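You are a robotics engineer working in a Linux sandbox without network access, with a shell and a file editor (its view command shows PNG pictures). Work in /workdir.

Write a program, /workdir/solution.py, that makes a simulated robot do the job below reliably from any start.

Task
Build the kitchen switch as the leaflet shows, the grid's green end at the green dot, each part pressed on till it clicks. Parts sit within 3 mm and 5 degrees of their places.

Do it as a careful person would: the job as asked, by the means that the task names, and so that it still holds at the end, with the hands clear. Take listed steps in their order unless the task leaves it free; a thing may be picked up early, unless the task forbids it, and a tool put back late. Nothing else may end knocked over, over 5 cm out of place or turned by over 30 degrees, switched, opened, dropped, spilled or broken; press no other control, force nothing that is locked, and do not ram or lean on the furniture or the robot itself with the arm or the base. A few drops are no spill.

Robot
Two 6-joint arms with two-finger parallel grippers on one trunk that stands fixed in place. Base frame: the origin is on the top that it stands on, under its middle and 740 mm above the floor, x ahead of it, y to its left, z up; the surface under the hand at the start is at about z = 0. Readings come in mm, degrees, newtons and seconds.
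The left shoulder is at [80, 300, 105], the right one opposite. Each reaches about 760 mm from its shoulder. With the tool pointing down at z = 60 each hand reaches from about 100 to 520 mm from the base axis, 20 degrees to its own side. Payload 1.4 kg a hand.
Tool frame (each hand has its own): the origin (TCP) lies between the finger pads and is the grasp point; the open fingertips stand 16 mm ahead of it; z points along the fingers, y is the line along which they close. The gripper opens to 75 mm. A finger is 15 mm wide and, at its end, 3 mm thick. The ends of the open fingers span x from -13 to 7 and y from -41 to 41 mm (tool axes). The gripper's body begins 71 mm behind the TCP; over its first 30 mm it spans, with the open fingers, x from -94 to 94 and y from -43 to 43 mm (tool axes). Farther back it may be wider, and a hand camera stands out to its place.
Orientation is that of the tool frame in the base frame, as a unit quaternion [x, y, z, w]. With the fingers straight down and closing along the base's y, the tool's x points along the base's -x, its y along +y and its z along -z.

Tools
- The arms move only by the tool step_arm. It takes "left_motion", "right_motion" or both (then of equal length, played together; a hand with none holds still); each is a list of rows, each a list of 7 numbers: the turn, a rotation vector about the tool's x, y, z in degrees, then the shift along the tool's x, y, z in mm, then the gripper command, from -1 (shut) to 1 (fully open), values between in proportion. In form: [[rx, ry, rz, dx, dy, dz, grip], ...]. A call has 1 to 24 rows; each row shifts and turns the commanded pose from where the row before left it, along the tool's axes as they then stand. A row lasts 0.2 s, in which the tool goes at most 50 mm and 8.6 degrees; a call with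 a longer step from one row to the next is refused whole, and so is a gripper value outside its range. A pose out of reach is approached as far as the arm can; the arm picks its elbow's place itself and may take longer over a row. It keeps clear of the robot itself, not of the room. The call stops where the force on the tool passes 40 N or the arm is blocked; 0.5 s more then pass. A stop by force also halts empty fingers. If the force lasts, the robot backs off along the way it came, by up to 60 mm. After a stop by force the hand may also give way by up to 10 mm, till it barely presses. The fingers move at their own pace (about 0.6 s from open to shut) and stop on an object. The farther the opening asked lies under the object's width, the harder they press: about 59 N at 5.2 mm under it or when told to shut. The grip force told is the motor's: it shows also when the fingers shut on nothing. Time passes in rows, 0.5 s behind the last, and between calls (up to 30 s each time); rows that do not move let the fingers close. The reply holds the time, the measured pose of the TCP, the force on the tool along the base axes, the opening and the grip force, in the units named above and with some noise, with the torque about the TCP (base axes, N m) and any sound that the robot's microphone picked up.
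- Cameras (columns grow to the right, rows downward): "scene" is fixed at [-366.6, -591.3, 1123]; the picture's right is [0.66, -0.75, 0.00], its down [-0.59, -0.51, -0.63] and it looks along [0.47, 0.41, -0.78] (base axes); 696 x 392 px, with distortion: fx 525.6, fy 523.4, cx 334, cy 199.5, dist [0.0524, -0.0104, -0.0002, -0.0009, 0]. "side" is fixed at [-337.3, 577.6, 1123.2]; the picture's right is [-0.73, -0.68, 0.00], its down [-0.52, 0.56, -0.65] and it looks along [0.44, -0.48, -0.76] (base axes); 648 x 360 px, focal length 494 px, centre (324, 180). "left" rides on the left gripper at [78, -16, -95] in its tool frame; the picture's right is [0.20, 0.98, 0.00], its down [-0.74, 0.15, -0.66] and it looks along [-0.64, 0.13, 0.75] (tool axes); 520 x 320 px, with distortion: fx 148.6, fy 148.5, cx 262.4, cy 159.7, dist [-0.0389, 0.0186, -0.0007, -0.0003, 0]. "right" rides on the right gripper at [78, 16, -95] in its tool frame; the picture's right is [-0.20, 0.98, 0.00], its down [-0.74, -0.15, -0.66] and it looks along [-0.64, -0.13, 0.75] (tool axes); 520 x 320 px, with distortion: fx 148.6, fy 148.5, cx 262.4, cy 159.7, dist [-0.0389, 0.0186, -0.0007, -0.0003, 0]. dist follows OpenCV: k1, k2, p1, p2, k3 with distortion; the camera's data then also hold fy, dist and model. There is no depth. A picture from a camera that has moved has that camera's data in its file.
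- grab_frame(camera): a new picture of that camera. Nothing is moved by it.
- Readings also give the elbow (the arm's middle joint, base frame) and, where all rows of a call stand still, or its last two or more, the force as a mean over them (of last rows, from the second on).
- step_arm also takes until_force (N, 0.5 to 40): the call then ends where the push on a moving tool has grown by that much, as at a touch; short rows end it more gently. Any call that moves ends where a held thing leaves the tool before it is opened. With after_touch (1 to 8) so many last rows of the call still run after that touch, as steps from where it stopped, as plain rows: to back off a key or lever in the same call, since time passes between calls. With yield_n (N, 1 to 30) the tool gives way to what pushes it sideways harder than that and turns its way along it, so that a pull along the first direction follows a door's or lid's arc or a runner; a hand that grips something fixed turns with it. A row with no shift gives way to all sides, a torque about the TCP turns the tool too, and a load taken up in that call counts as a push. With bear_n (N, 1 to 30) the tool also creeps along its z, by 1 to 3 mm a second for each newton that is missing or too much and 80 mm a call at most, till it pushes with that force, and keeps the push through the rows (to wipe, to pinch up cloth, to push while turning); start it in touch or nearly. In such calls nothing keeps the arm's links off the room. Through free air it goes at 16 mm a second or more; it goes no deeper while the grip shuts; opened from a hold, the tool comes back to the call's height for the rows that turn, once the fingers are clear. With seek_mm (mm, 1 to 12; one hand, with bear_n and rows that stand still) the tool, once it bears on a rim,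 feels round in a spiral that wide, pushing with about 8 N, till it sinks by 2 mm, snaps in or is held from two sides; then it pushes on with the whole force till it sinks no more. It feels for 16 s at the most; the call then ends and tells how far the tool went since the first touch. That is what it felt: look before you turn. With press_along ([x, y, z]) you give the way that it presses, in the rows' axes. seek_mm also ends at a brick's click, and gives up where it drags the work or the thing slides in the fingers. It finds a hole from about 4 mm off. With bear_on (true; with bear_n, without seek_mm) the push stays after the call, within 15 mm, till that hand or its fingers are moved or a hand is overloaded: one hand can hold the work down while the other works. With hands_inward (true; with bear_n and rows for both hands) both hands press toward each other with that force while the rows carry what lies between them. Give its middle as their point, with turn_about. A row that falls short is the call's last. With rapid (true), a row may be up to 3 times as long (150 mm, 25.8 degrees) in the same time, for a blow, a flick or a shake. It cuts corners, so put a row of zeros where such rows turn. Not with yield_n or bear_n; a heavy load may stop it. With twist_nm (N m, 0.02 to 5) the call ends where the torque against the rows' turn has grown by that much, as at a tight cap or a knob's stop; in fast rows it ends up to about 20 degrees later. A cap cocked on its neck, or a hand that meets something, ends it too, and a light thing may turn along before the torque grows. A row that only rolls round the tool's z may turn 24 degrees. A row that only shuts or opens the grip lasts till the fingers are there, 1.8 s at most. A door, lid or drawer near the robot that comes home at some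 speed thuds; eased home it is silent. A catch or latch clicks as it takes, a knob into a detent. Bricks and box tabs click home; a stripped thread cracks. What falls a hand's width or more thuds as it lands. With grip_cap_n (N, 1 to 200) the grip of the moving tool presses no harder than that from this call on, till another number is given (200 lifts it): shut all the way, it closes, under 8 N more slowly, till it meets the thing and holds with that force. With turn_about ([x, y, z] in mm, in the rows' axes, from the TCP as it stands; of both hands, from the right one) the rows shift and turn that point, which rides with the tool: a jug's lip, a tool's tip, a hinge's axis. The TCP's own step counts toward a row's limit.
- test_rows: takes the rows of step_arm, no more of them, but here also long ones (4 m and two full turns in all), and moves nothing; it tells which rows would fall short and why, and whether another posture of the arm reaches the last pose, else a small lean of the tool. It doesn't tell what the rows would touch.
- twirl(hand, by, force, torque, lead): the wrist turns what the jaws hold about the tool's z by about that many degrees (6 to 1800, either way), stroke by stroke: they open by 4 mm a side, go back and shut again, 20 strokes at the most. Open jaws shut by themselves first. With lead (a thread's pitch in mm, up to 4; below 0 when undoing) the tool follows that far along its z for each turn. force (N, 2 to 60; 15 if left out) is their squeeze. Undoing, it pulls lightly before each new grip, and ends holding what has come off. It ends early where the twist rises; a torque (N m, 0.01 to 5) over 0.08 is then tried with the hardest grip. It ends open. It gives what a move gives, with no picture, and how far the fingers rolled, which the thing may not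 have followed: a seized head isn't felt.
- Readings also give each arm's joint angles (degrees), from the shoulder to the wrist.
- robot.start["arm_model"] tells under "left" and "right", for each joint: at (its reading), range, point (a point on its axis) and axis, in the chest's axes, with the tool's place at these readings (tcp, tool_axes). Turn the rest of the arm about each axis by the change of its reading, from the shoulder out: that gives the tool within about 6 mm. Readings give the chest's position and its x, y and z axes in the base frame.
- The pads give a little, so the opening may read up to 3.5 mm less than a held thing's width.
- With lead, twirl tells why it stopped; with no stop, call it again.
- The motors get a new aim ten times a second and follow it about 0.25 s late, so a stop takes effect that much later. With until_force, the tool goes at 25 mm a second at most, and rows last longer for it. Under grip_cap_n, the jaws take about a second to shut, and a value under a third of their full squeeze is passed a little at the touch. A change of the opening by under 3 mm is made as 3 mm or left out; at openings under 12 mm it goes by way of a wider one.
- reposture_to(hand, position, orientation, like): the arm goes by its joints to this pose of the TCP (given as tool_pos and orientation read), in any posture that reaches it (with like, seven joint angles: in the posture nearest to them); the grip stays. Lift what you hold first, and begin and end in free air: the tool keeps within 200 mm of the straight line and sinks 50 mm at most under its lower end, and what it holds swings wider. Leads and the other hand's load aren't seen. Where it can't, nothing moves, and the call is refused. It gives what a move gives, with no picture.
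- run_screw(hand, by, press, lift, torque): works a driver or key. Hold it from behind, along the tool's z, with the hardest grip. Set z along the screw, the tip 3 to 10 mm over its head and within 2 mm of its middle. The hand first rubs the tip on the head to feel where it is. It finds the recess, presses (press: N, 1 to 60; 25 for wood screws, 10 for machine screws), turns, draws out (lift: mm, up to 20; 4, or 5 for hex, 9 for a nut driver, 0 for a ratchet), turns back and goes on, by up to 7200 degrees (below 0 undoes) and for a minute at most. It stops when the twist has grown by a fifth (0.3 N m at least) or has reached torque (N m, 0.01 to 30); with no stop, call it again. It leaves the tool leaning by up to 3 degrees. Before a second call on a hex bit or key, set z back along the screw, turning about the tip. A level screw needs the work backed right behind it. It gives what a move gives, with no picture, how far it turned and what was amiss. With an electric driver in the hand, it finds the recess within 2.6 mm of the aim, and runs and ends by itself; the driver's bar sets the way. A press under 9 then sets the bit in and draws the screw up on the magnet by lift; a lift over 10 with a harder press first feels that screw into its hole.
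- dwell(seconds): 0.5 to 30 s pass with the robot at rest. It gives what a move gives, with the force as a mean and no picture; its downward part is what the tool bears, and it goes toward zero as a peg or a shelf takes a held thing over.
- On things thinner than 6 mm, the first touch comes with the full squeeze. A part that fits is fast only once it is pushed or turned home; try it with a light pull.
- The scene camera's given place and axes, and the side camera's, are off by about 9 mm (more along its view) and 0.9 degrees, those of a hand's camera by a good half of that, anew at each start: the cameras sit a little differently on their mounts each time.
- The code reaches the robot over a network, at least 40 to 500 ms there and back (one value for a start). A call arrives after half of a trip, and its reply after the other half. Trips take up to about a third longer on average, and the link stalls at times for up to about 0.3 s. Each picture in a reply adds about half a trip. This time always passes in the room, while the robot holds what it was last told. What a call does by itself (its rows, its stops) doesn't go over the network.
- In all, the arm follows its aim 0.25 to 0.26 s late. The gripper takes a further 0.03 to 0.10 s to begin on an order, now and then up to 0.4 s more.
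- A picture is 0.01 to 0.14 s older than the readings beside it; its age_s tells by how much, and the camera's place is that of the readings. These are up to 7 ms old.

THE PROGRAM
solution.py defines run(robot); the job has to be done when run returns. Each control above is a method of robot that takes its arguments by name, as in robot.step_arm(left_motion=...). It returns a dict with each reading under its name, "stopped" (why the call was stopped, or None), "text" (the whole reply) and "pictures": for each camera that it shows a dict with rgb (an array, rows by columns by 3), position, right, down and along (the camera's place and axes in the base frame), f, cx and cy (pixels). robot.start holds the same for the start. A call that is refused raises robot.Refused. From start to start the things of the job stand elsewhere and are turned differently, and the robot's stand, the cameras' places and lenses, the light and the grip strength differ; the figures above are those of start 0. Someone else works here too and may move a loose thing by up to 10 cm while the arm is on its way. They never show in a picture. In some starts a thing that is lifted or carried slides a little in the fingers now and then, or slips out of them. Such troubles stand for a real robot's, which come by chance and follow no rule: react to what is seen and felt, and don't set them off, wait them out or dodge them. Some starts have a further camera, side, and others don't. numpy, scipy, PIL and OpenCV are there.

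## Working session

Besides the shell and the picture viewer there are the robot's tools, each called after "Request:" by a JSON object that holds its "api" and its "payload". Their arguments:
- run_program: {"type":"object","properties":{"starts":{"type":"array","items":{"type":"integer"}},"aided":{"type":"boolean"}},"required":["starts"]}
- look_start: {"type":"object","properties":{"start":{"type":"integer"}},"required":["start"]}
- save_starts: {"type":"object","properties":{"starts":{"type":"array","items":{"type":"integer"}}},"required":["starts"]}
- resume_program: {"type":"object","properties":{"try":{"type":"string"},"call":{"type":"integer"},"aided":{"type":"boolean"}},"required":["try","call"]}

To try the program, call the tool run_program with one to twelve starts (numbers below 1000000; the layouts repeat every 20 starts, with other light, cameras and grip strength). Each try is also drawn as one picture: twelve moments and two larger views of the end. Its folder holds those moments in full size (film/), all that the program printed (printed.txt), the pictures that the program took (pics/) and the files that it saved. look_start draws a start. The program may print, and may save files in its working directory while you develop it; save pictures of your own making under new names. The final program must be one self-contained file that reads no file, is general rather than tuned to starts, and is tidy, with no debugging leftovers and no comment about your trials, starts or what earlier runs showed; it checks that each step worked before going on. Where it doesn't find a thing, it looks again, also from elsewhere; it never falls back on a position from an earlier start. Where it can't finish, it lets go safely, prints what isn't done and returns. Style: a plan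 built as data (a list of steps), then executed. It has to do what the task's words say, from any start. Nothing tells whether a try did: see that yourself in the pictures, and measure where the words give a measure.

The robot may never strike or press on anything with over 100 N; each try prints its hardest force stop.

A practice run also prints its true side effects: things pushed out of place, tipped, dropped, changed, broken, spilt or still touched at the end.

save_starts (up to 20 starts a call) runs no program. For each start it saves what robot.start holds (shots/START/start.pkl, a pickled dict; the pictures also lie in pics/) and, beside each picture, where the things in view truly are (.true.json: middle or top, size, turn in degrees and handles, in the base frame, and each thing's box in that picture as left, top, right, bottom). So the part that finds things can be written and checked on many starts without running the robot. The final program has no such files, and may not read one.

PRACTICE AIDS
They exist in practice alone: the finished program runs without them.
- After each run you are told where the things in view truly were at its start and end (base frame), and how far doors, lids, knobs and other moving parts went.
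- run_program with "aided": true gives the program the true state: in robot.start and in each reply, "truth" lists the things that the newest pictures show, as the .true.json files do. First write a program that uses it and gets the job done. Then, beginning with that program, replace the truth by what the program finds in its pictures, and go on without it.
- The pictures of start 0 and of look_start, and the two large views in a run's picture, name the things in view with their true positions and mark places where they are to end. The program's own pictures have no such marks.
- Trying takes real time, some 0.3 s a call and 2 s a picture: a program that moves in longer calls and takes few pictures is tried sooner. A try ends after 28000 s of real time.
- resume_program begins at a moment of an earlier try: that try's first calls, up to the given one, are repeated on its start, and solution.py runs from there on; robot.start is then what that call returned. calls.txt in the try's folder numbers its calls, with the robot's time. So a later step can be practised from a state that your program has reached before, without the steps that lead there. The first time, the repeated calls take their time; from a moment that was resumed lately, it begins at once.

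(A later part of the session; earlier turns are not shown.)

View /workdir/v/a.png

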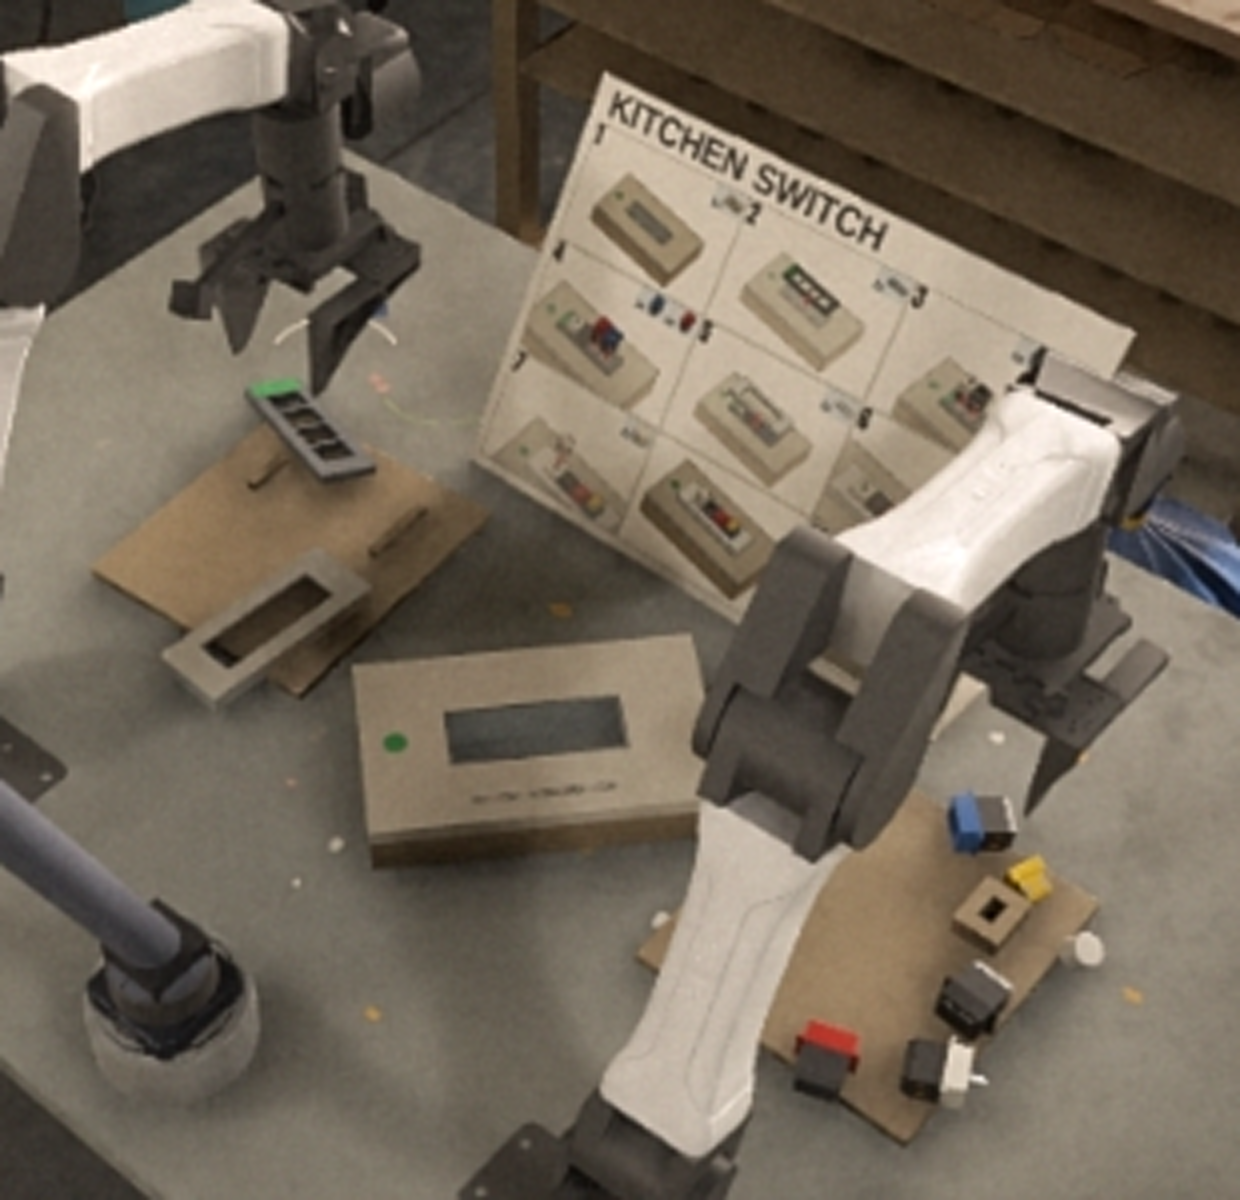

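View /workdir/v/b.png

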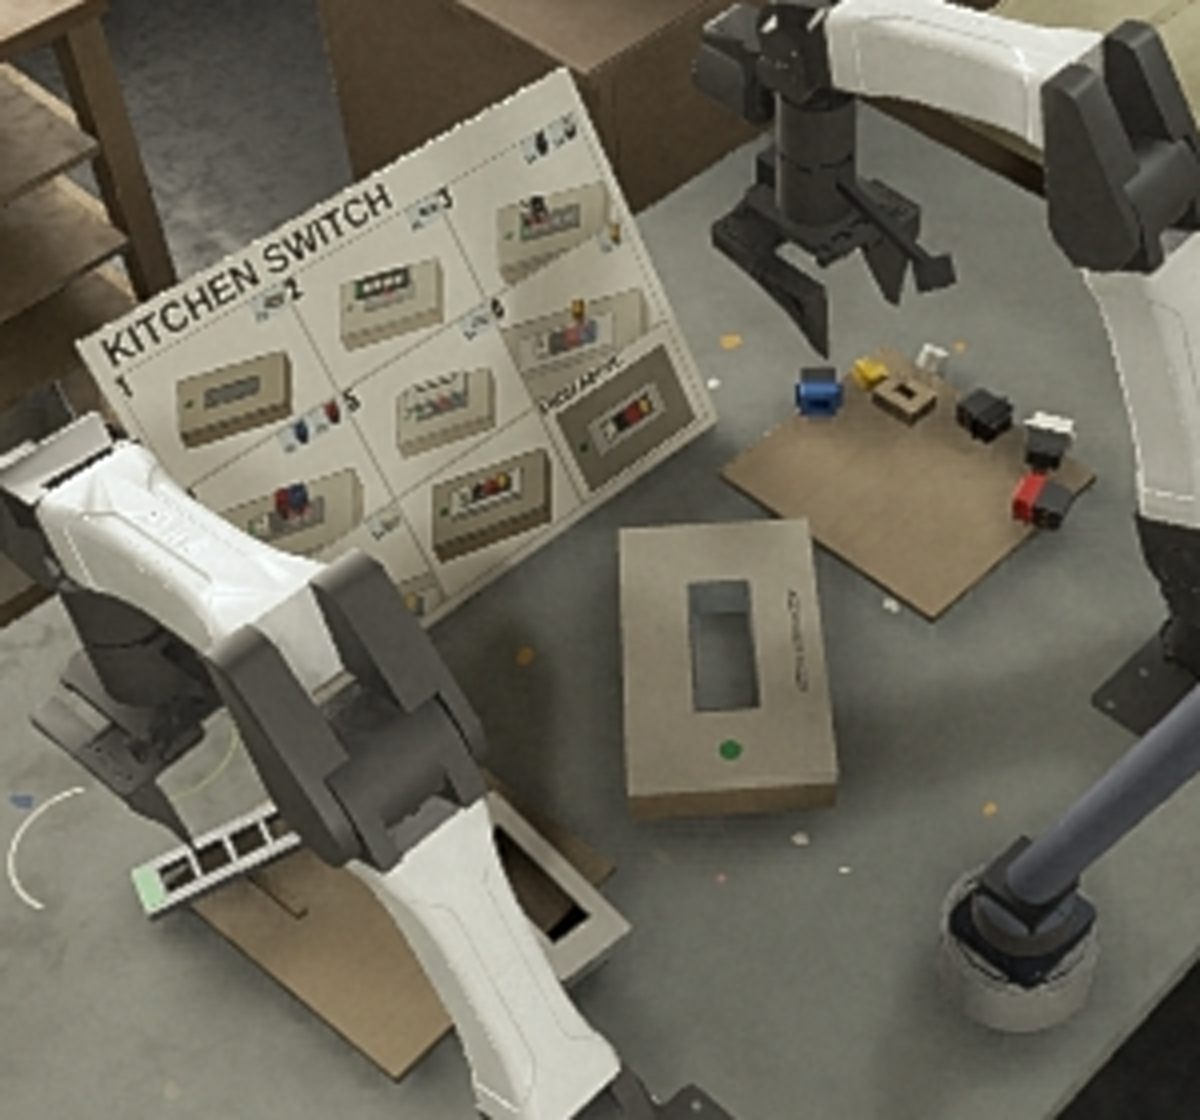

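View /workdir/v/c.png

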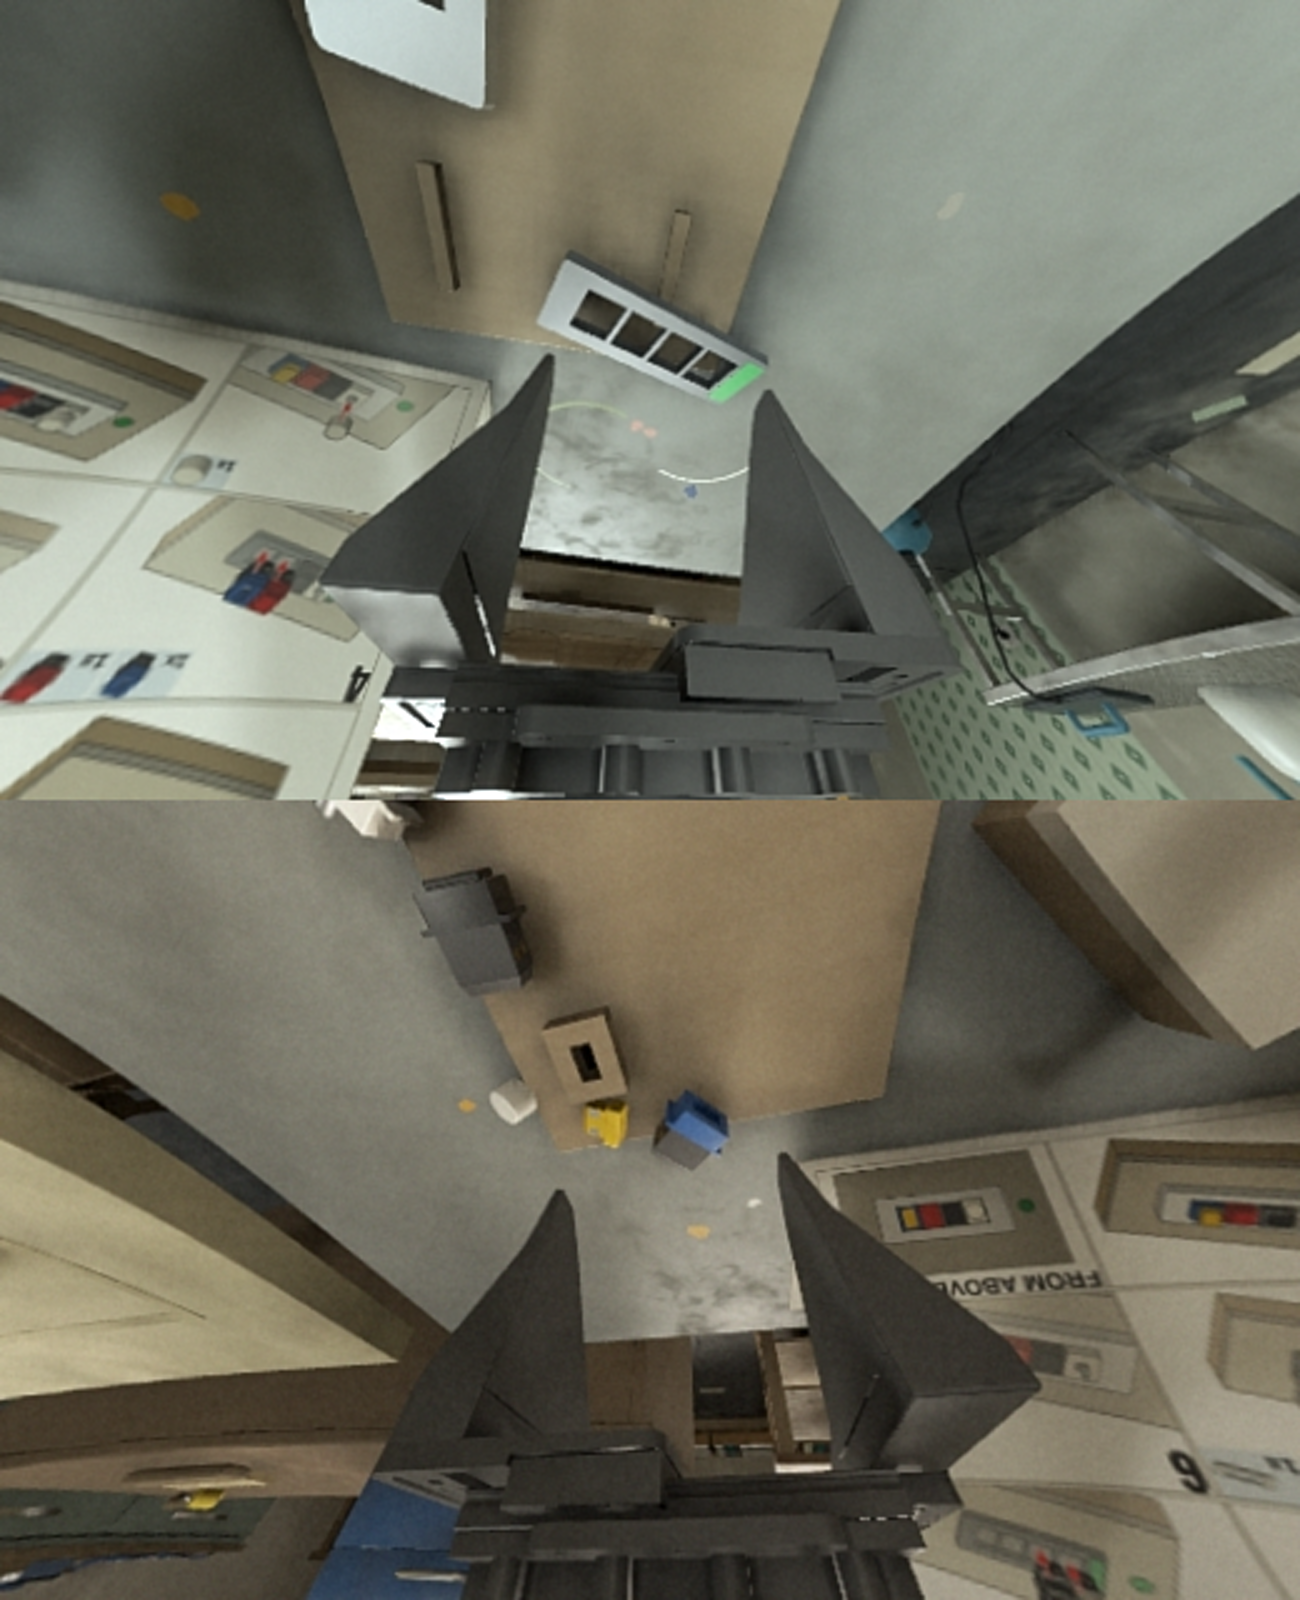

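```bash
cd /workdir; cat > v/mont.py <<'E'
import cv2,numpy as np,json,os,sys
def mont(ims,n):
    h=max(i.shape[0] for i in ims);w=max(i.shape[1] for i in ims)
    ims=[cv2.copyMakeBorder(i,0,h-i.shape[0],0,w-i.shape[1],cv2.BORDER_CONSTANT) for i in ims]
    while len(ims)%n: ims.append(np.zeros_like(ims[0]))
    return np.vstack([np.hstack(ims[i:i+n]) for i in range(0,len(ims),n)])
E
python3 -c "
import sys;sys.path.insert(0,'v')
from mont import *
for k in range(2):
  ims=[cv2.imread(f'shots/{s}/pics/000_scene.png') for s in range(10*k,10*k+10)]
  cv2.imwrite(f'v/m{k}.png',mont(ims,2))
import pickle
for s in range(20):
  d=pickle.load(open(f'shots/{s}/start.pkl','rb'))
  print(s,list(d['pictures']),d['pictures']['scene']['position'],d['pictures']['scene']['f'],d['left_tool_pos'],d['right_tool_pos'],d['chest position'],d['pictures']['left']['f'],d['pictures']['left']['rgb'].shape)
"
```

```text
0 ['scene', 'right', 'left', 'side'] [-366.6 -591.3 1123. ] 525.6 [397.4, 293.1, 113.3] [398.2, -294.2, 122.0] [-0.0, -0.0, 104.9] 148.6 (320, 520, 3)
1 ['scene', 'right', 'left', 'side'] [ 831.6 -457.7  747.1] 422.4 [398.4, 293.8, 113.3] [397.9, -293.8, 122.3] [-0.2, 0.0, 105.0] 148.6 (320, 520, 3)
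2 ['scene', 'right', 'left', 'side'] [1044.4  467.7 1036.8] 525.6 [397.3, 292.8, 108.1] [397.9, -294.7, 121.2] [-0.2, -0.1, 104.9] 148.6 (320, 520, 3)
3 ['scene', 'right', 'left', 'side'] [  737.9 -1059.5  1305.6] 525.6 [397.4, 293.2, 113.7] [398.7, -294.1, 121.9] [-0.0, 0.0, 105.0] 148.6 (320, 520, 3)
4 ['scene', 'right', 'left', 'side'] [ 684.5 -172.1  922.7] 433.3 [397.5, 292.8, 112.6] [398.5, -293.8, 121.0] [0.0, 0.1, 104.9] 148.6 (320, 520, 3)
5 ['scene', 'right', 'left', 'side'] [-211.   612.4  751.9] 492.0 [397.2, 293.0, 112.5] [398.6, -294.3, 121.1] [-0.1, -0.1, 104.7] 148.6 (320, 520, 3)
6 ['scene', 'right', 'left', 'side'] [-277.7 -672.4  671.4] 525.6 [397.4, 293.2, 114.5] [398.5, -295.3, 121.6] [0.1, 0.0, 105.1] 148.6 (320, 520, 3)
7 ['scene', 'right', 'left', 'side'] [-380.5  723.8 1512.8] 525.6 [397.7, 293.1, 112.7] [398.2, -293.8, 121.5] [-0.1, -0.1, 104.9] 148.6 (320, 520, 3)
8 ['scene', 'right', 'left', 'side'] [-150.4  738.3  981.6] 525.6 [398.8, 293.8, 112.0] [397.7, -293.5, 121.0] [-0.0, -0.1, 105.1] 148.6 (320, 520, 3)
9 ['scene', 'right', 'left', 'side'] [ 843.2 -591.5 1116.5] 525.6 [397.8, 293.2, 112.8] [398.6, -293.5, 121.2] [0.2, -0.1, 104.8] 148.6 (320, 520, 3)
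10 ['scene', 'right', 'left', 'side'] [-278.2  746.7  979.8] 525.6 [397.2, 292.2, 113.6] [398.3, -293.8, 121.6] [-0.1, -0.1, 105.1] 148.6 (320, 520, 3)
11 ['scene', 'right', 'left', 'side'] [ 62.3 575.6 726.8] 424.7 [398.7, 293.3, 112.6] [398.2, -293.3, 120.7] [0.1, -0.1, 105.1] 148.6 (320, 520, 3)
12 ['scene', 'right', 'left', 'side'] [-192.3  597.2  723. ] 437.9 [398.8, 293.9, 113.8] [399.0, -294.5, 121.2] [-0.1, 0.1, 104.9] 148.6 (320, 520, 3)
13 ['scene', 'right', 'left', 'side'] [-212.8 -432.1  753.9] 525.6 [397.9, 292.4, 113.6] [398.5, -294.9, 121.4] [0.1, 0.1, 105.1] 148.6 (320, 520, 3)
14 ['scene', 'right', 'left', 'side'] [-384.2  696.   984.4] 525.6 [397.0, 293.8, 108.2] [186.1, -628.4, 119.4] [0.1, -0.2, 104.8] 148.6 (320, 520, 3)
15 ['scene', 'right', 'left', 'side'] [-165.1  558.   834.2] 420.0 [398.0, 294.1, 113.3] [398.4, -293.8, 121.5] [-0.1, -0.1, 105.0] 148.6 (320, 520, 3)
16 ['scene', 'right', 'left', 'side'] [919.6   4.6 692. ] 523.7 [397.9, 293.0, 113.1] [398.4, -294.2, 121.3] [0.0, 0.0, 104.9] 148.6 (320, 520, 3)
17 ['scene', 'right', 'left', 'side'] [-221.1  381.   754.2] 487.4 [396.4, 293.5, 112.5] [398.7, -293.2, 121.0] [0.1, -0.1, 105.0] 148.6 (320, 520, 3)
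18 ['scene', 'right', 'left', 'side'] [626.4 492.9 793.4] 521.4 [397.2, 293.5, 113.3] [397.9, -293.5, 121.7] [-0.1, -0.0, 105.0] 148.6 (320, 520, 3)
19 ['scene', 'right', 'left', 'side'] [-117.9  558.6  758.6] 502.1 [398.1, 292.9, 112.8] [397.4, -294.0, 121.6] [-0.0, -0.0, 105.1] 148.6 (320, 520, 3)
```

View /workdir/v/m0.png

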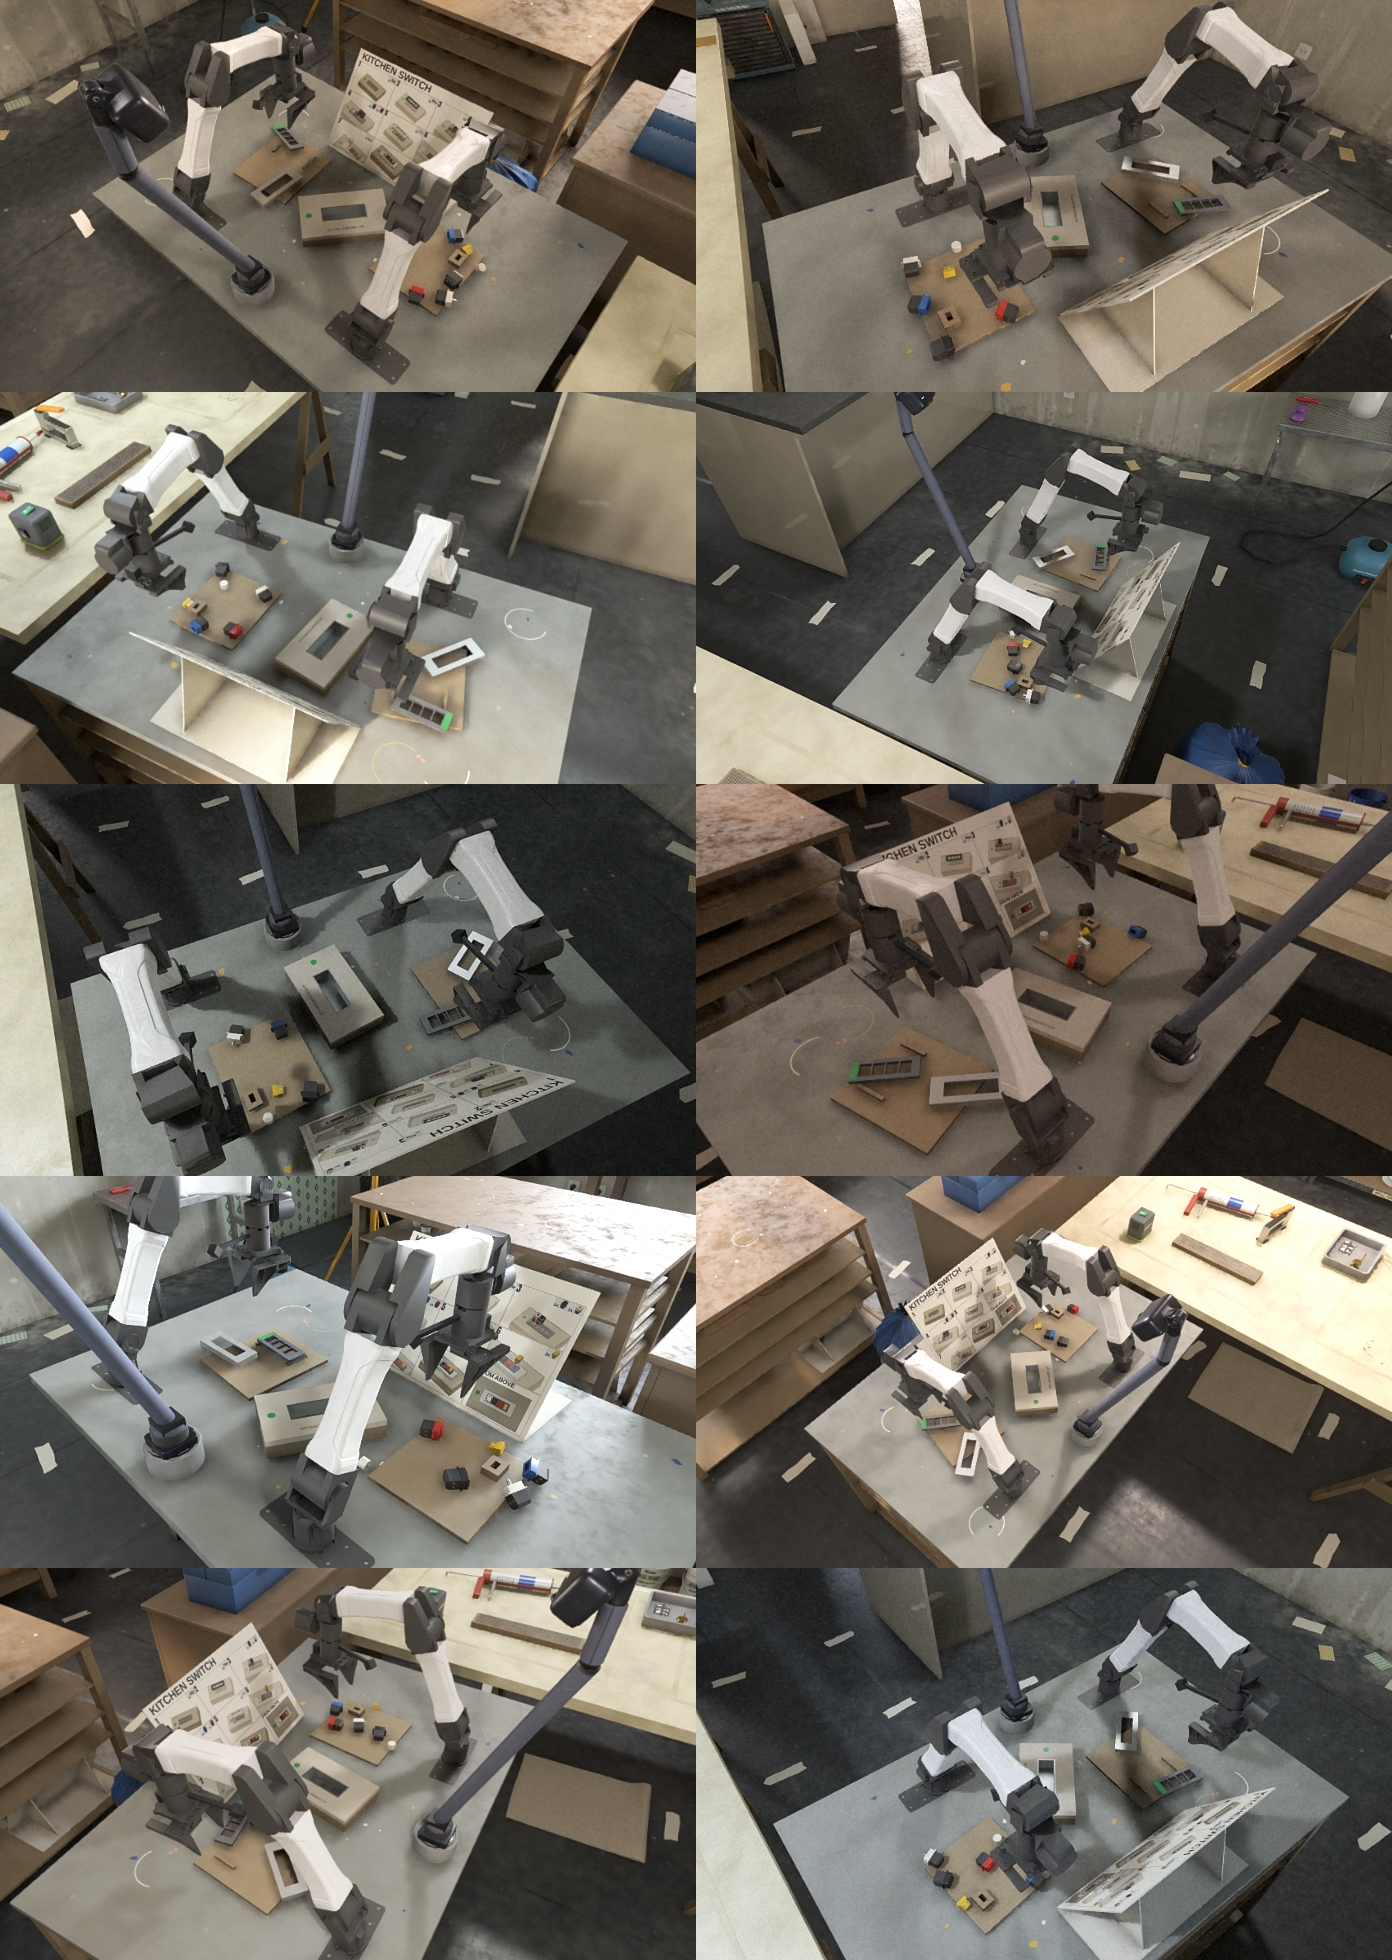

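View /workdir/v/m1.png

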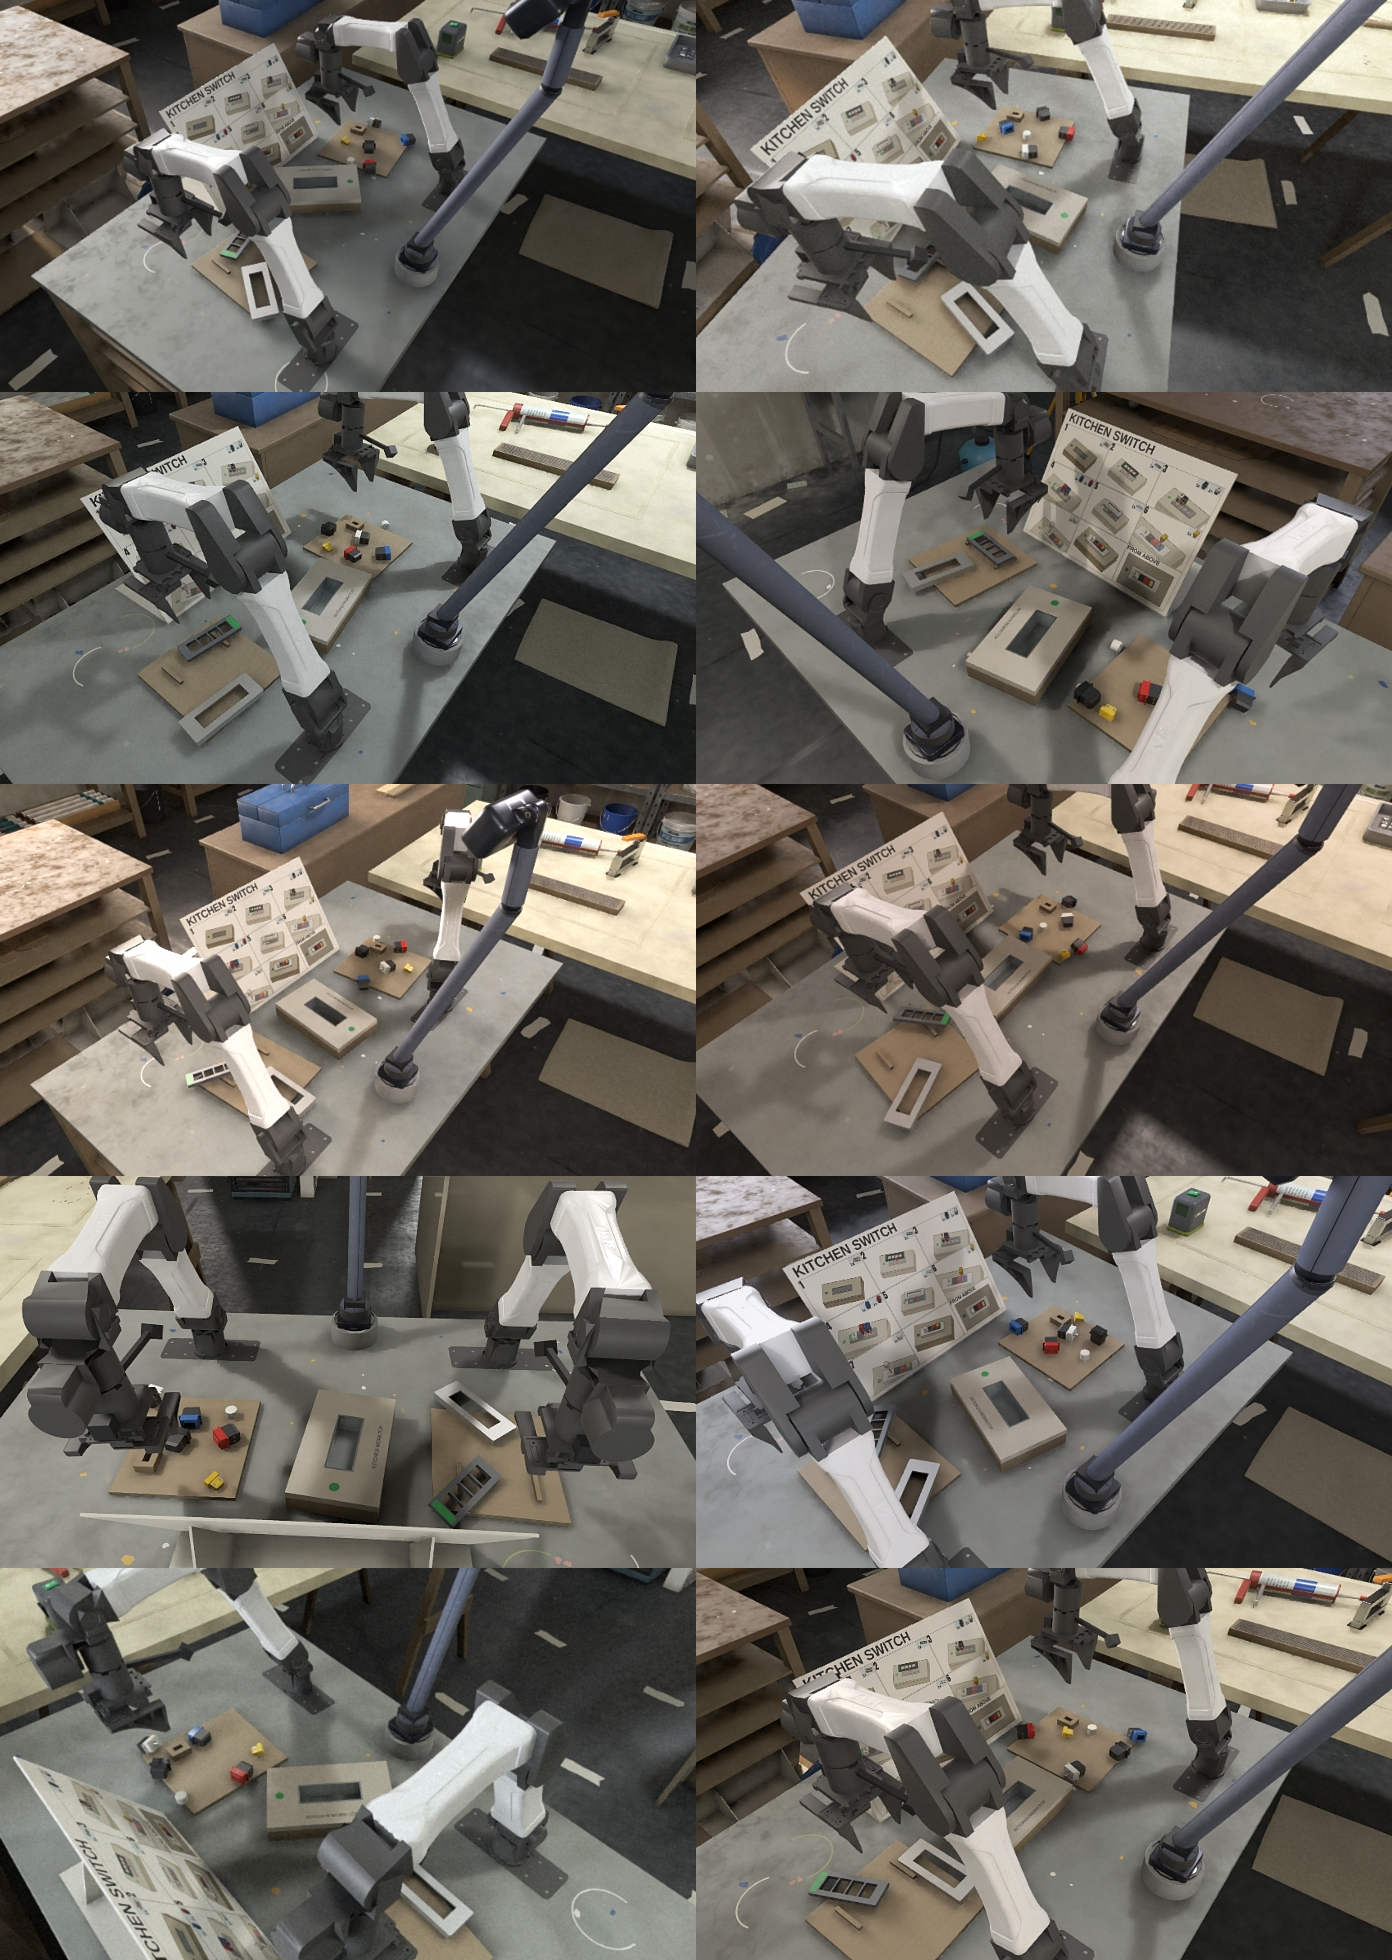

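```bash
cd /workdir; mkdir -p dev; cat > dev/kin0.py <<'E'
import numpy as np, pickle
from scipy.spatial.transform import Rotation as Rot
np.set_printoptions(precision=2,suppress=True,linewidth=160)
for s in [0,5,14]:
  d=pickle.load(open(f'shots/{s}/start.pkl','rb'))
  for h in ['left','right']:
    m=d['arm_model'][h]
    at=np.array(m['at']);P=np.array(m['point']);A=np.array(m['axis'])
    ref=np.array([0,0,0,90,0,90,0.])
    T=np.eye(4);out=[]
    for i in range(7):
        if i==2: continue
        out.append((T[:3,:3]@P[i]+T[:3,3],T[:3,:3]@A[i]))
        R=Rot.from_rotvec(A[i]/np.linalg.norm(A[i])*np.radians(ref[i]-at[i])).as_matrix()
        J=np.eye(4);J[:3,:3]=R;J[:3,3]=P[i]-R@P[i]
        T=T@J
    print(s,h)
    for p,a in out: print('  ',p,a)
    print('  tcp',T[:3,:3]@np.array(m['tcp'])+T[:3,3]); print(T[:3,:3]@np.array(m['tool_axes']).T)
E
python3 dev/kin0.py | head -44
cat > solution.py <<'E'
import numpy as np, time, os, sys
def run(robot):
    print(os.getcwd(), os.listdir('.'), os.path.exists('/workdir/dev'), sys.version, os.cpu_count())
    print([a for a in dir(robot) if not a.startswith('_')])
    t=time.time()
    def show(r):
        print('wall',round(time.time()-t,2), list(r['pictures']) if 'pictures' in r else None, {k:v for k,v in r.items() if k not in('pictures','text','truth') and not k.startswith('left') and not k.startswith('chest')})
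    r=robot.step_arm(right_motion=[[0,0,0,0,0,0,1]])
    print(r['text']); show(r)
    for i in range(3):
        r=robot.step_arm(right_motion=[[0,0,0,0,0,0,1]]); show(r)
    r=robot.step_arm(right_motion=[[0,0,0,20,0,0,1]]*2); show(r)
    for i in range(6):
        r=robot.step_arm(right_motion=[[0,0,0,1,0,0,1]]); show(r)
    for i in range(6):
        r=robot.step_arm(right_motion=[[0,0,0,-1,0,0,1]]); show(r)
    for i in range(4):
        r=robot.step_arm(right_motion=[[0,0,0,0,0,-2,1]]); show(r)
    for i in range(4):
        r=robot.step_arm(right_motion=[[0,0,0,0,0,2,1]]); show(r)
    r=robot.grab_frame(camera='right'); print(r['text']); show(r)
    r=robot.test_rows(right_motion=[[0,60,0,0,0,0,1],[0,-120,0,0,0,0,1]]); print(r)
    r=robot.dwell(seconds=1); print(r['text'])
E
```

```text
0 left
   [ 60.  300.  -40.9] [ 0.  0. -1.]
   [ 80.   300.02   0.  ] [0. 1. 0.]
   [ 79.96 299.95 263.99] [0. 1. 0.]
   [324.99 300.02 324.02] [0. 1. 0.]
   [398.97 300.05 363.52] [-0.  0.  1.]
   [434.3  300.   324.01] [-1.  0.  0.]
  tcp [565.31 299.95 280.04]
[[-0.  0.  1.]
 [ 0.  1. -0.]
 [-1.  0. -0.]]
0 right
   [  60.  -300.   -40.9] [0. 0. 1.]
   [  80.   -299.97    0.  ] [0. 1. 0.]
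   [  80.   -299.96  264.06] [ 0.  1. -0.]
   [ 324.97 -299.96  324.06] [ 0.  1. -0.]
   [ 398.94 -299.99  363.55] [ 0. -0. -1.]
   [ 434.28 -300.    324.02] [ 1. -0.  0.]
  tcp [ 565.23 -300.    280.03]
[[ 0.  0.  1.]
 [-0.  1. -0.]
 [-1.  0.  0.]]
5 left
   [ 60.  300.  -40.9] [ 0.  0. -1.]
   [ 80.   300.02   0.  ] [0. 1. 0.]
   [ 80.06 299.95 264.04] [0. 1. 0.]
   [324.97 299.92 324.01] [0. 1. 0.]
   [398.94 299.95 363.52] [-0.  0.  1.]
   [434.28 299.95 324.01] [-1. -0. -0.]
  tcp [565.29 300.   280.07]
[[ 0.  0.  1.]
 [ 0.  1.  0.]
 [-1.  0.  0.]]
5 right
   [  60.  -300.   -40.9] [0. 0. 1.]
   [  80.   -299.97   -0.  ] [0. 1. 0.]
   [  80.03 -299.93  264.05] [ 0.  1. -0.]
   [ 324.95 -300.03  324.07] [ 0.  1. -0.]
   [ 398.95 -300.05  363.61] [-0. -0. -1.]
   [ 434.27 -300.03  324.14] [ 1. -0. -0.]
  tcp [ 565.3  -299.99  280.1 ]
[[-0.  0.  1.]
 [-0.  1. -0.]
 [-1. -0. -0.]]
```

Request:
{"api": "run_program", "payload": {"starts": [0], "aided": true}}

```text
start 0: the program ran to its end; ended at 26 s after 28 calls; force stops 0; side effects: none; picture: runs/002_start0/film.png
truly, at the start (base frame, mm): switch mounting block middle [295.0, -37.0, 23.0], turned -43.0 degrees; switch grid middle [424.0, 296.0, 17.0], turned -108.0 degrees; dimmer module middle [266.0, -375.0, 21.0], turned 112.0 degrees; black switch module middle [319.0, -360.0, 20.0], turned -7.0 degrees; red switch module middle [227.0, -316.0, 20.0], turned -164.0 degrees; fuse module middle [436.0, -293.0, 20.0], turned -44.0 degrees; switch cover plate middle [263.0, 181.0, 16.0], turned -4.0 degrees; fuse carrier middle [418.0, -340.0, 16.0], turned -111.0 degrees; dimmer knob middle [397.0, -390.0, 12.0], turned -150.0 degrees; switch module board middle [330.0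, -280.0, 13.0], turned -90.0 degrees; switch frame board middle [340.0, 233.0, 9.0], turned -87.0 degrees; switch leaflet middle [583.0, -17.0, 133.0], turned -91.0 degrees
truly, at the end (base frame, mm): switch mounting block middle [295.0, -37.0, 23.0], turned -43.0 degrees; switch grid middle [424.0, 296.0, 17.0], turned -108.0 degrees; dimmer module middle [266.0, -375.0, 21.0], turned 112.0 degrees; black switch module middle [319.0, -360.0, 20.0], turned -7.0 degrees; red switch module middle [227.0, -316.0, 20.0], turned -164.0 degrees; fuse module middle [436.0, -293.0, 20.0], turned -44.0 degrees; switch cover plate middle [263.0, 181.0, 16.0], turned -4.0 degrees; fuse carrier middle [418.0, -340.0, 16.0], turned -111.0 degrees; dimmer knob middle [397.0, -390.0, 12.0], turned -150.0 degrees; switch module board middle [330.0, -280.0, 13.0], turned -90.0 degrees; switch frame board middle [340.0, 233.0, 9.0], turned -87.0 degrees; switch leaflet middle [583.0, -17.0, 133.0], turned -91.0 degrees
: 'switch mounting block', 'centre': [295.0, -37.0, 23.0], 'size': [230.0, 140.0, 45.0], 'yaw': -43.0, 'tilt': 0, 'foot_top_z': [0.0, 45.0]}, {'name': 'switch grid', 'centre': [424.0, 296.0, 17.0], 'size': [127.0, 48.0, 13.0], 'yaw': -108.0, 'tilt': 15, 'foot_top_z': [0.0, 33.0]}, {'name': 'dimmer module', 'centre': [266.0, -375.0, 21.0], 'size': [23.0, 38.0, 48.0], 'yaw': 112.0, 'tilt': 87, 'foot_top_z': [8.0, 34.0]}, {'name': 'black switch module', 'centre': [319.0, -360.0, 20.0], 'size': [23.0, 38.0, 40.0], 'yaw': -7.0, 'tilt': 87, 'foot_top_z': [8.0, 33.0]}, {'name': 'red switch module', 'centre': [227.0, -316.0, 20.0], 'size': [23.0, 38.0, 40.0], 'yaw': -164.0, 'tilt': 86, 'foot_top_z': [7.0, 33.0]}, {'name': 'fuse module', 'centre': [436.0, -293.0, 20.0], 'size':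 [23.0, 38.0, 37.0], 'yaw': -44.0, 'tilt': 87, 'foot_top_z': [8.0, 33.0]}, {'name': 'switch cover plate', 'centre': [263.0, 181.0, 16.0], 'size': [146.0, 58.0, 14.0], 'yaw': -4.0, 'tilt': 0, 'foot_top_z': [9.0, 23.0]}, {'name': 'fuse carrier', 'centre': [418.0, -340.0, 16.0], 'size': [15.0, 24.0, 23.0], 'yaw': -111.0, 'tilt': 77, 'foot_top_z': [6.0, 26.0]}, {'name': 'dimmer knob', 'centre': [397.0, -390.0, 12.0], 'size': [21.0, 21.0, 16.0], 'yaw': -150.0, 'tilt': 32, 'foot_top_z': [-2.0, 27.0]}, {'name': 'switch module board', 'centre': [330.0, -280.0, 13.0], 'size': [200.0, 220.0, 25.0], 'yaw': -90.0, 'tilt': 0, 'foot_top_z': [0.0, 25.0]}, {'name': 'switch frame board', 'centre': [340.0, 233.0, 9.0], 'size': [200.0, 220.0, 17.0], 'yaw': -87.0, 'tilt': 0, 'foot_top_z': [0.0, 17.0]}, {'name': 'switch leaflet', 'centre': [583.0, -17.0, 133.0], 'size': [420.0, 193.0, 265.0], 'yaw': -91.0, 'tilt': 0, 'foot_top_z': [0.0, 265.0]}], 'pictures': {}}
t: 26.2
left_tool_pos: [397.5, 292.9, 113.3]
left_orientation: [-0.003, 1.0, -0.007, -0.005]
left_force: [0.2, 0.5, 0.7]
left_mean force: [0.14, 0.04, -0.06]
left_wrist_torque: [0.01, -0.02, -0.02]
left_opening: 75.1
left_finger_force: 0.0
left_joint angles: [0.7, 25.1, 0.0, 76.6, 78.9, 89.2, 1.1]
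left_elbow: [192.0, 298.1, 344.1]
right_tool_pos: [358.2, -294.3, 123.5]
right_orientation: [-0.001, 1.0, 0.008, -0.011]
right_force: [0.7, 0.2, 1.4]
right_mean force: [0.36, -0.02, 0.2]
right_wrist_torque: [0.01, 0.01, 0.01]
right_opening: 75.1
right_finger_force: 0.1
right_joint angles: [0.5, 16.6, 0.0, 86.1, 78.6, 89.1, 0.5]
right_elbow: [155.0, -298.9, 358.0]
chest position: [-0.0, -0.0, 104.9]
chest axes: [[1.0, 0.0, 0.0], [0.0, 1.0, 0.0], [0.0, 0.0, 1.0]]
```

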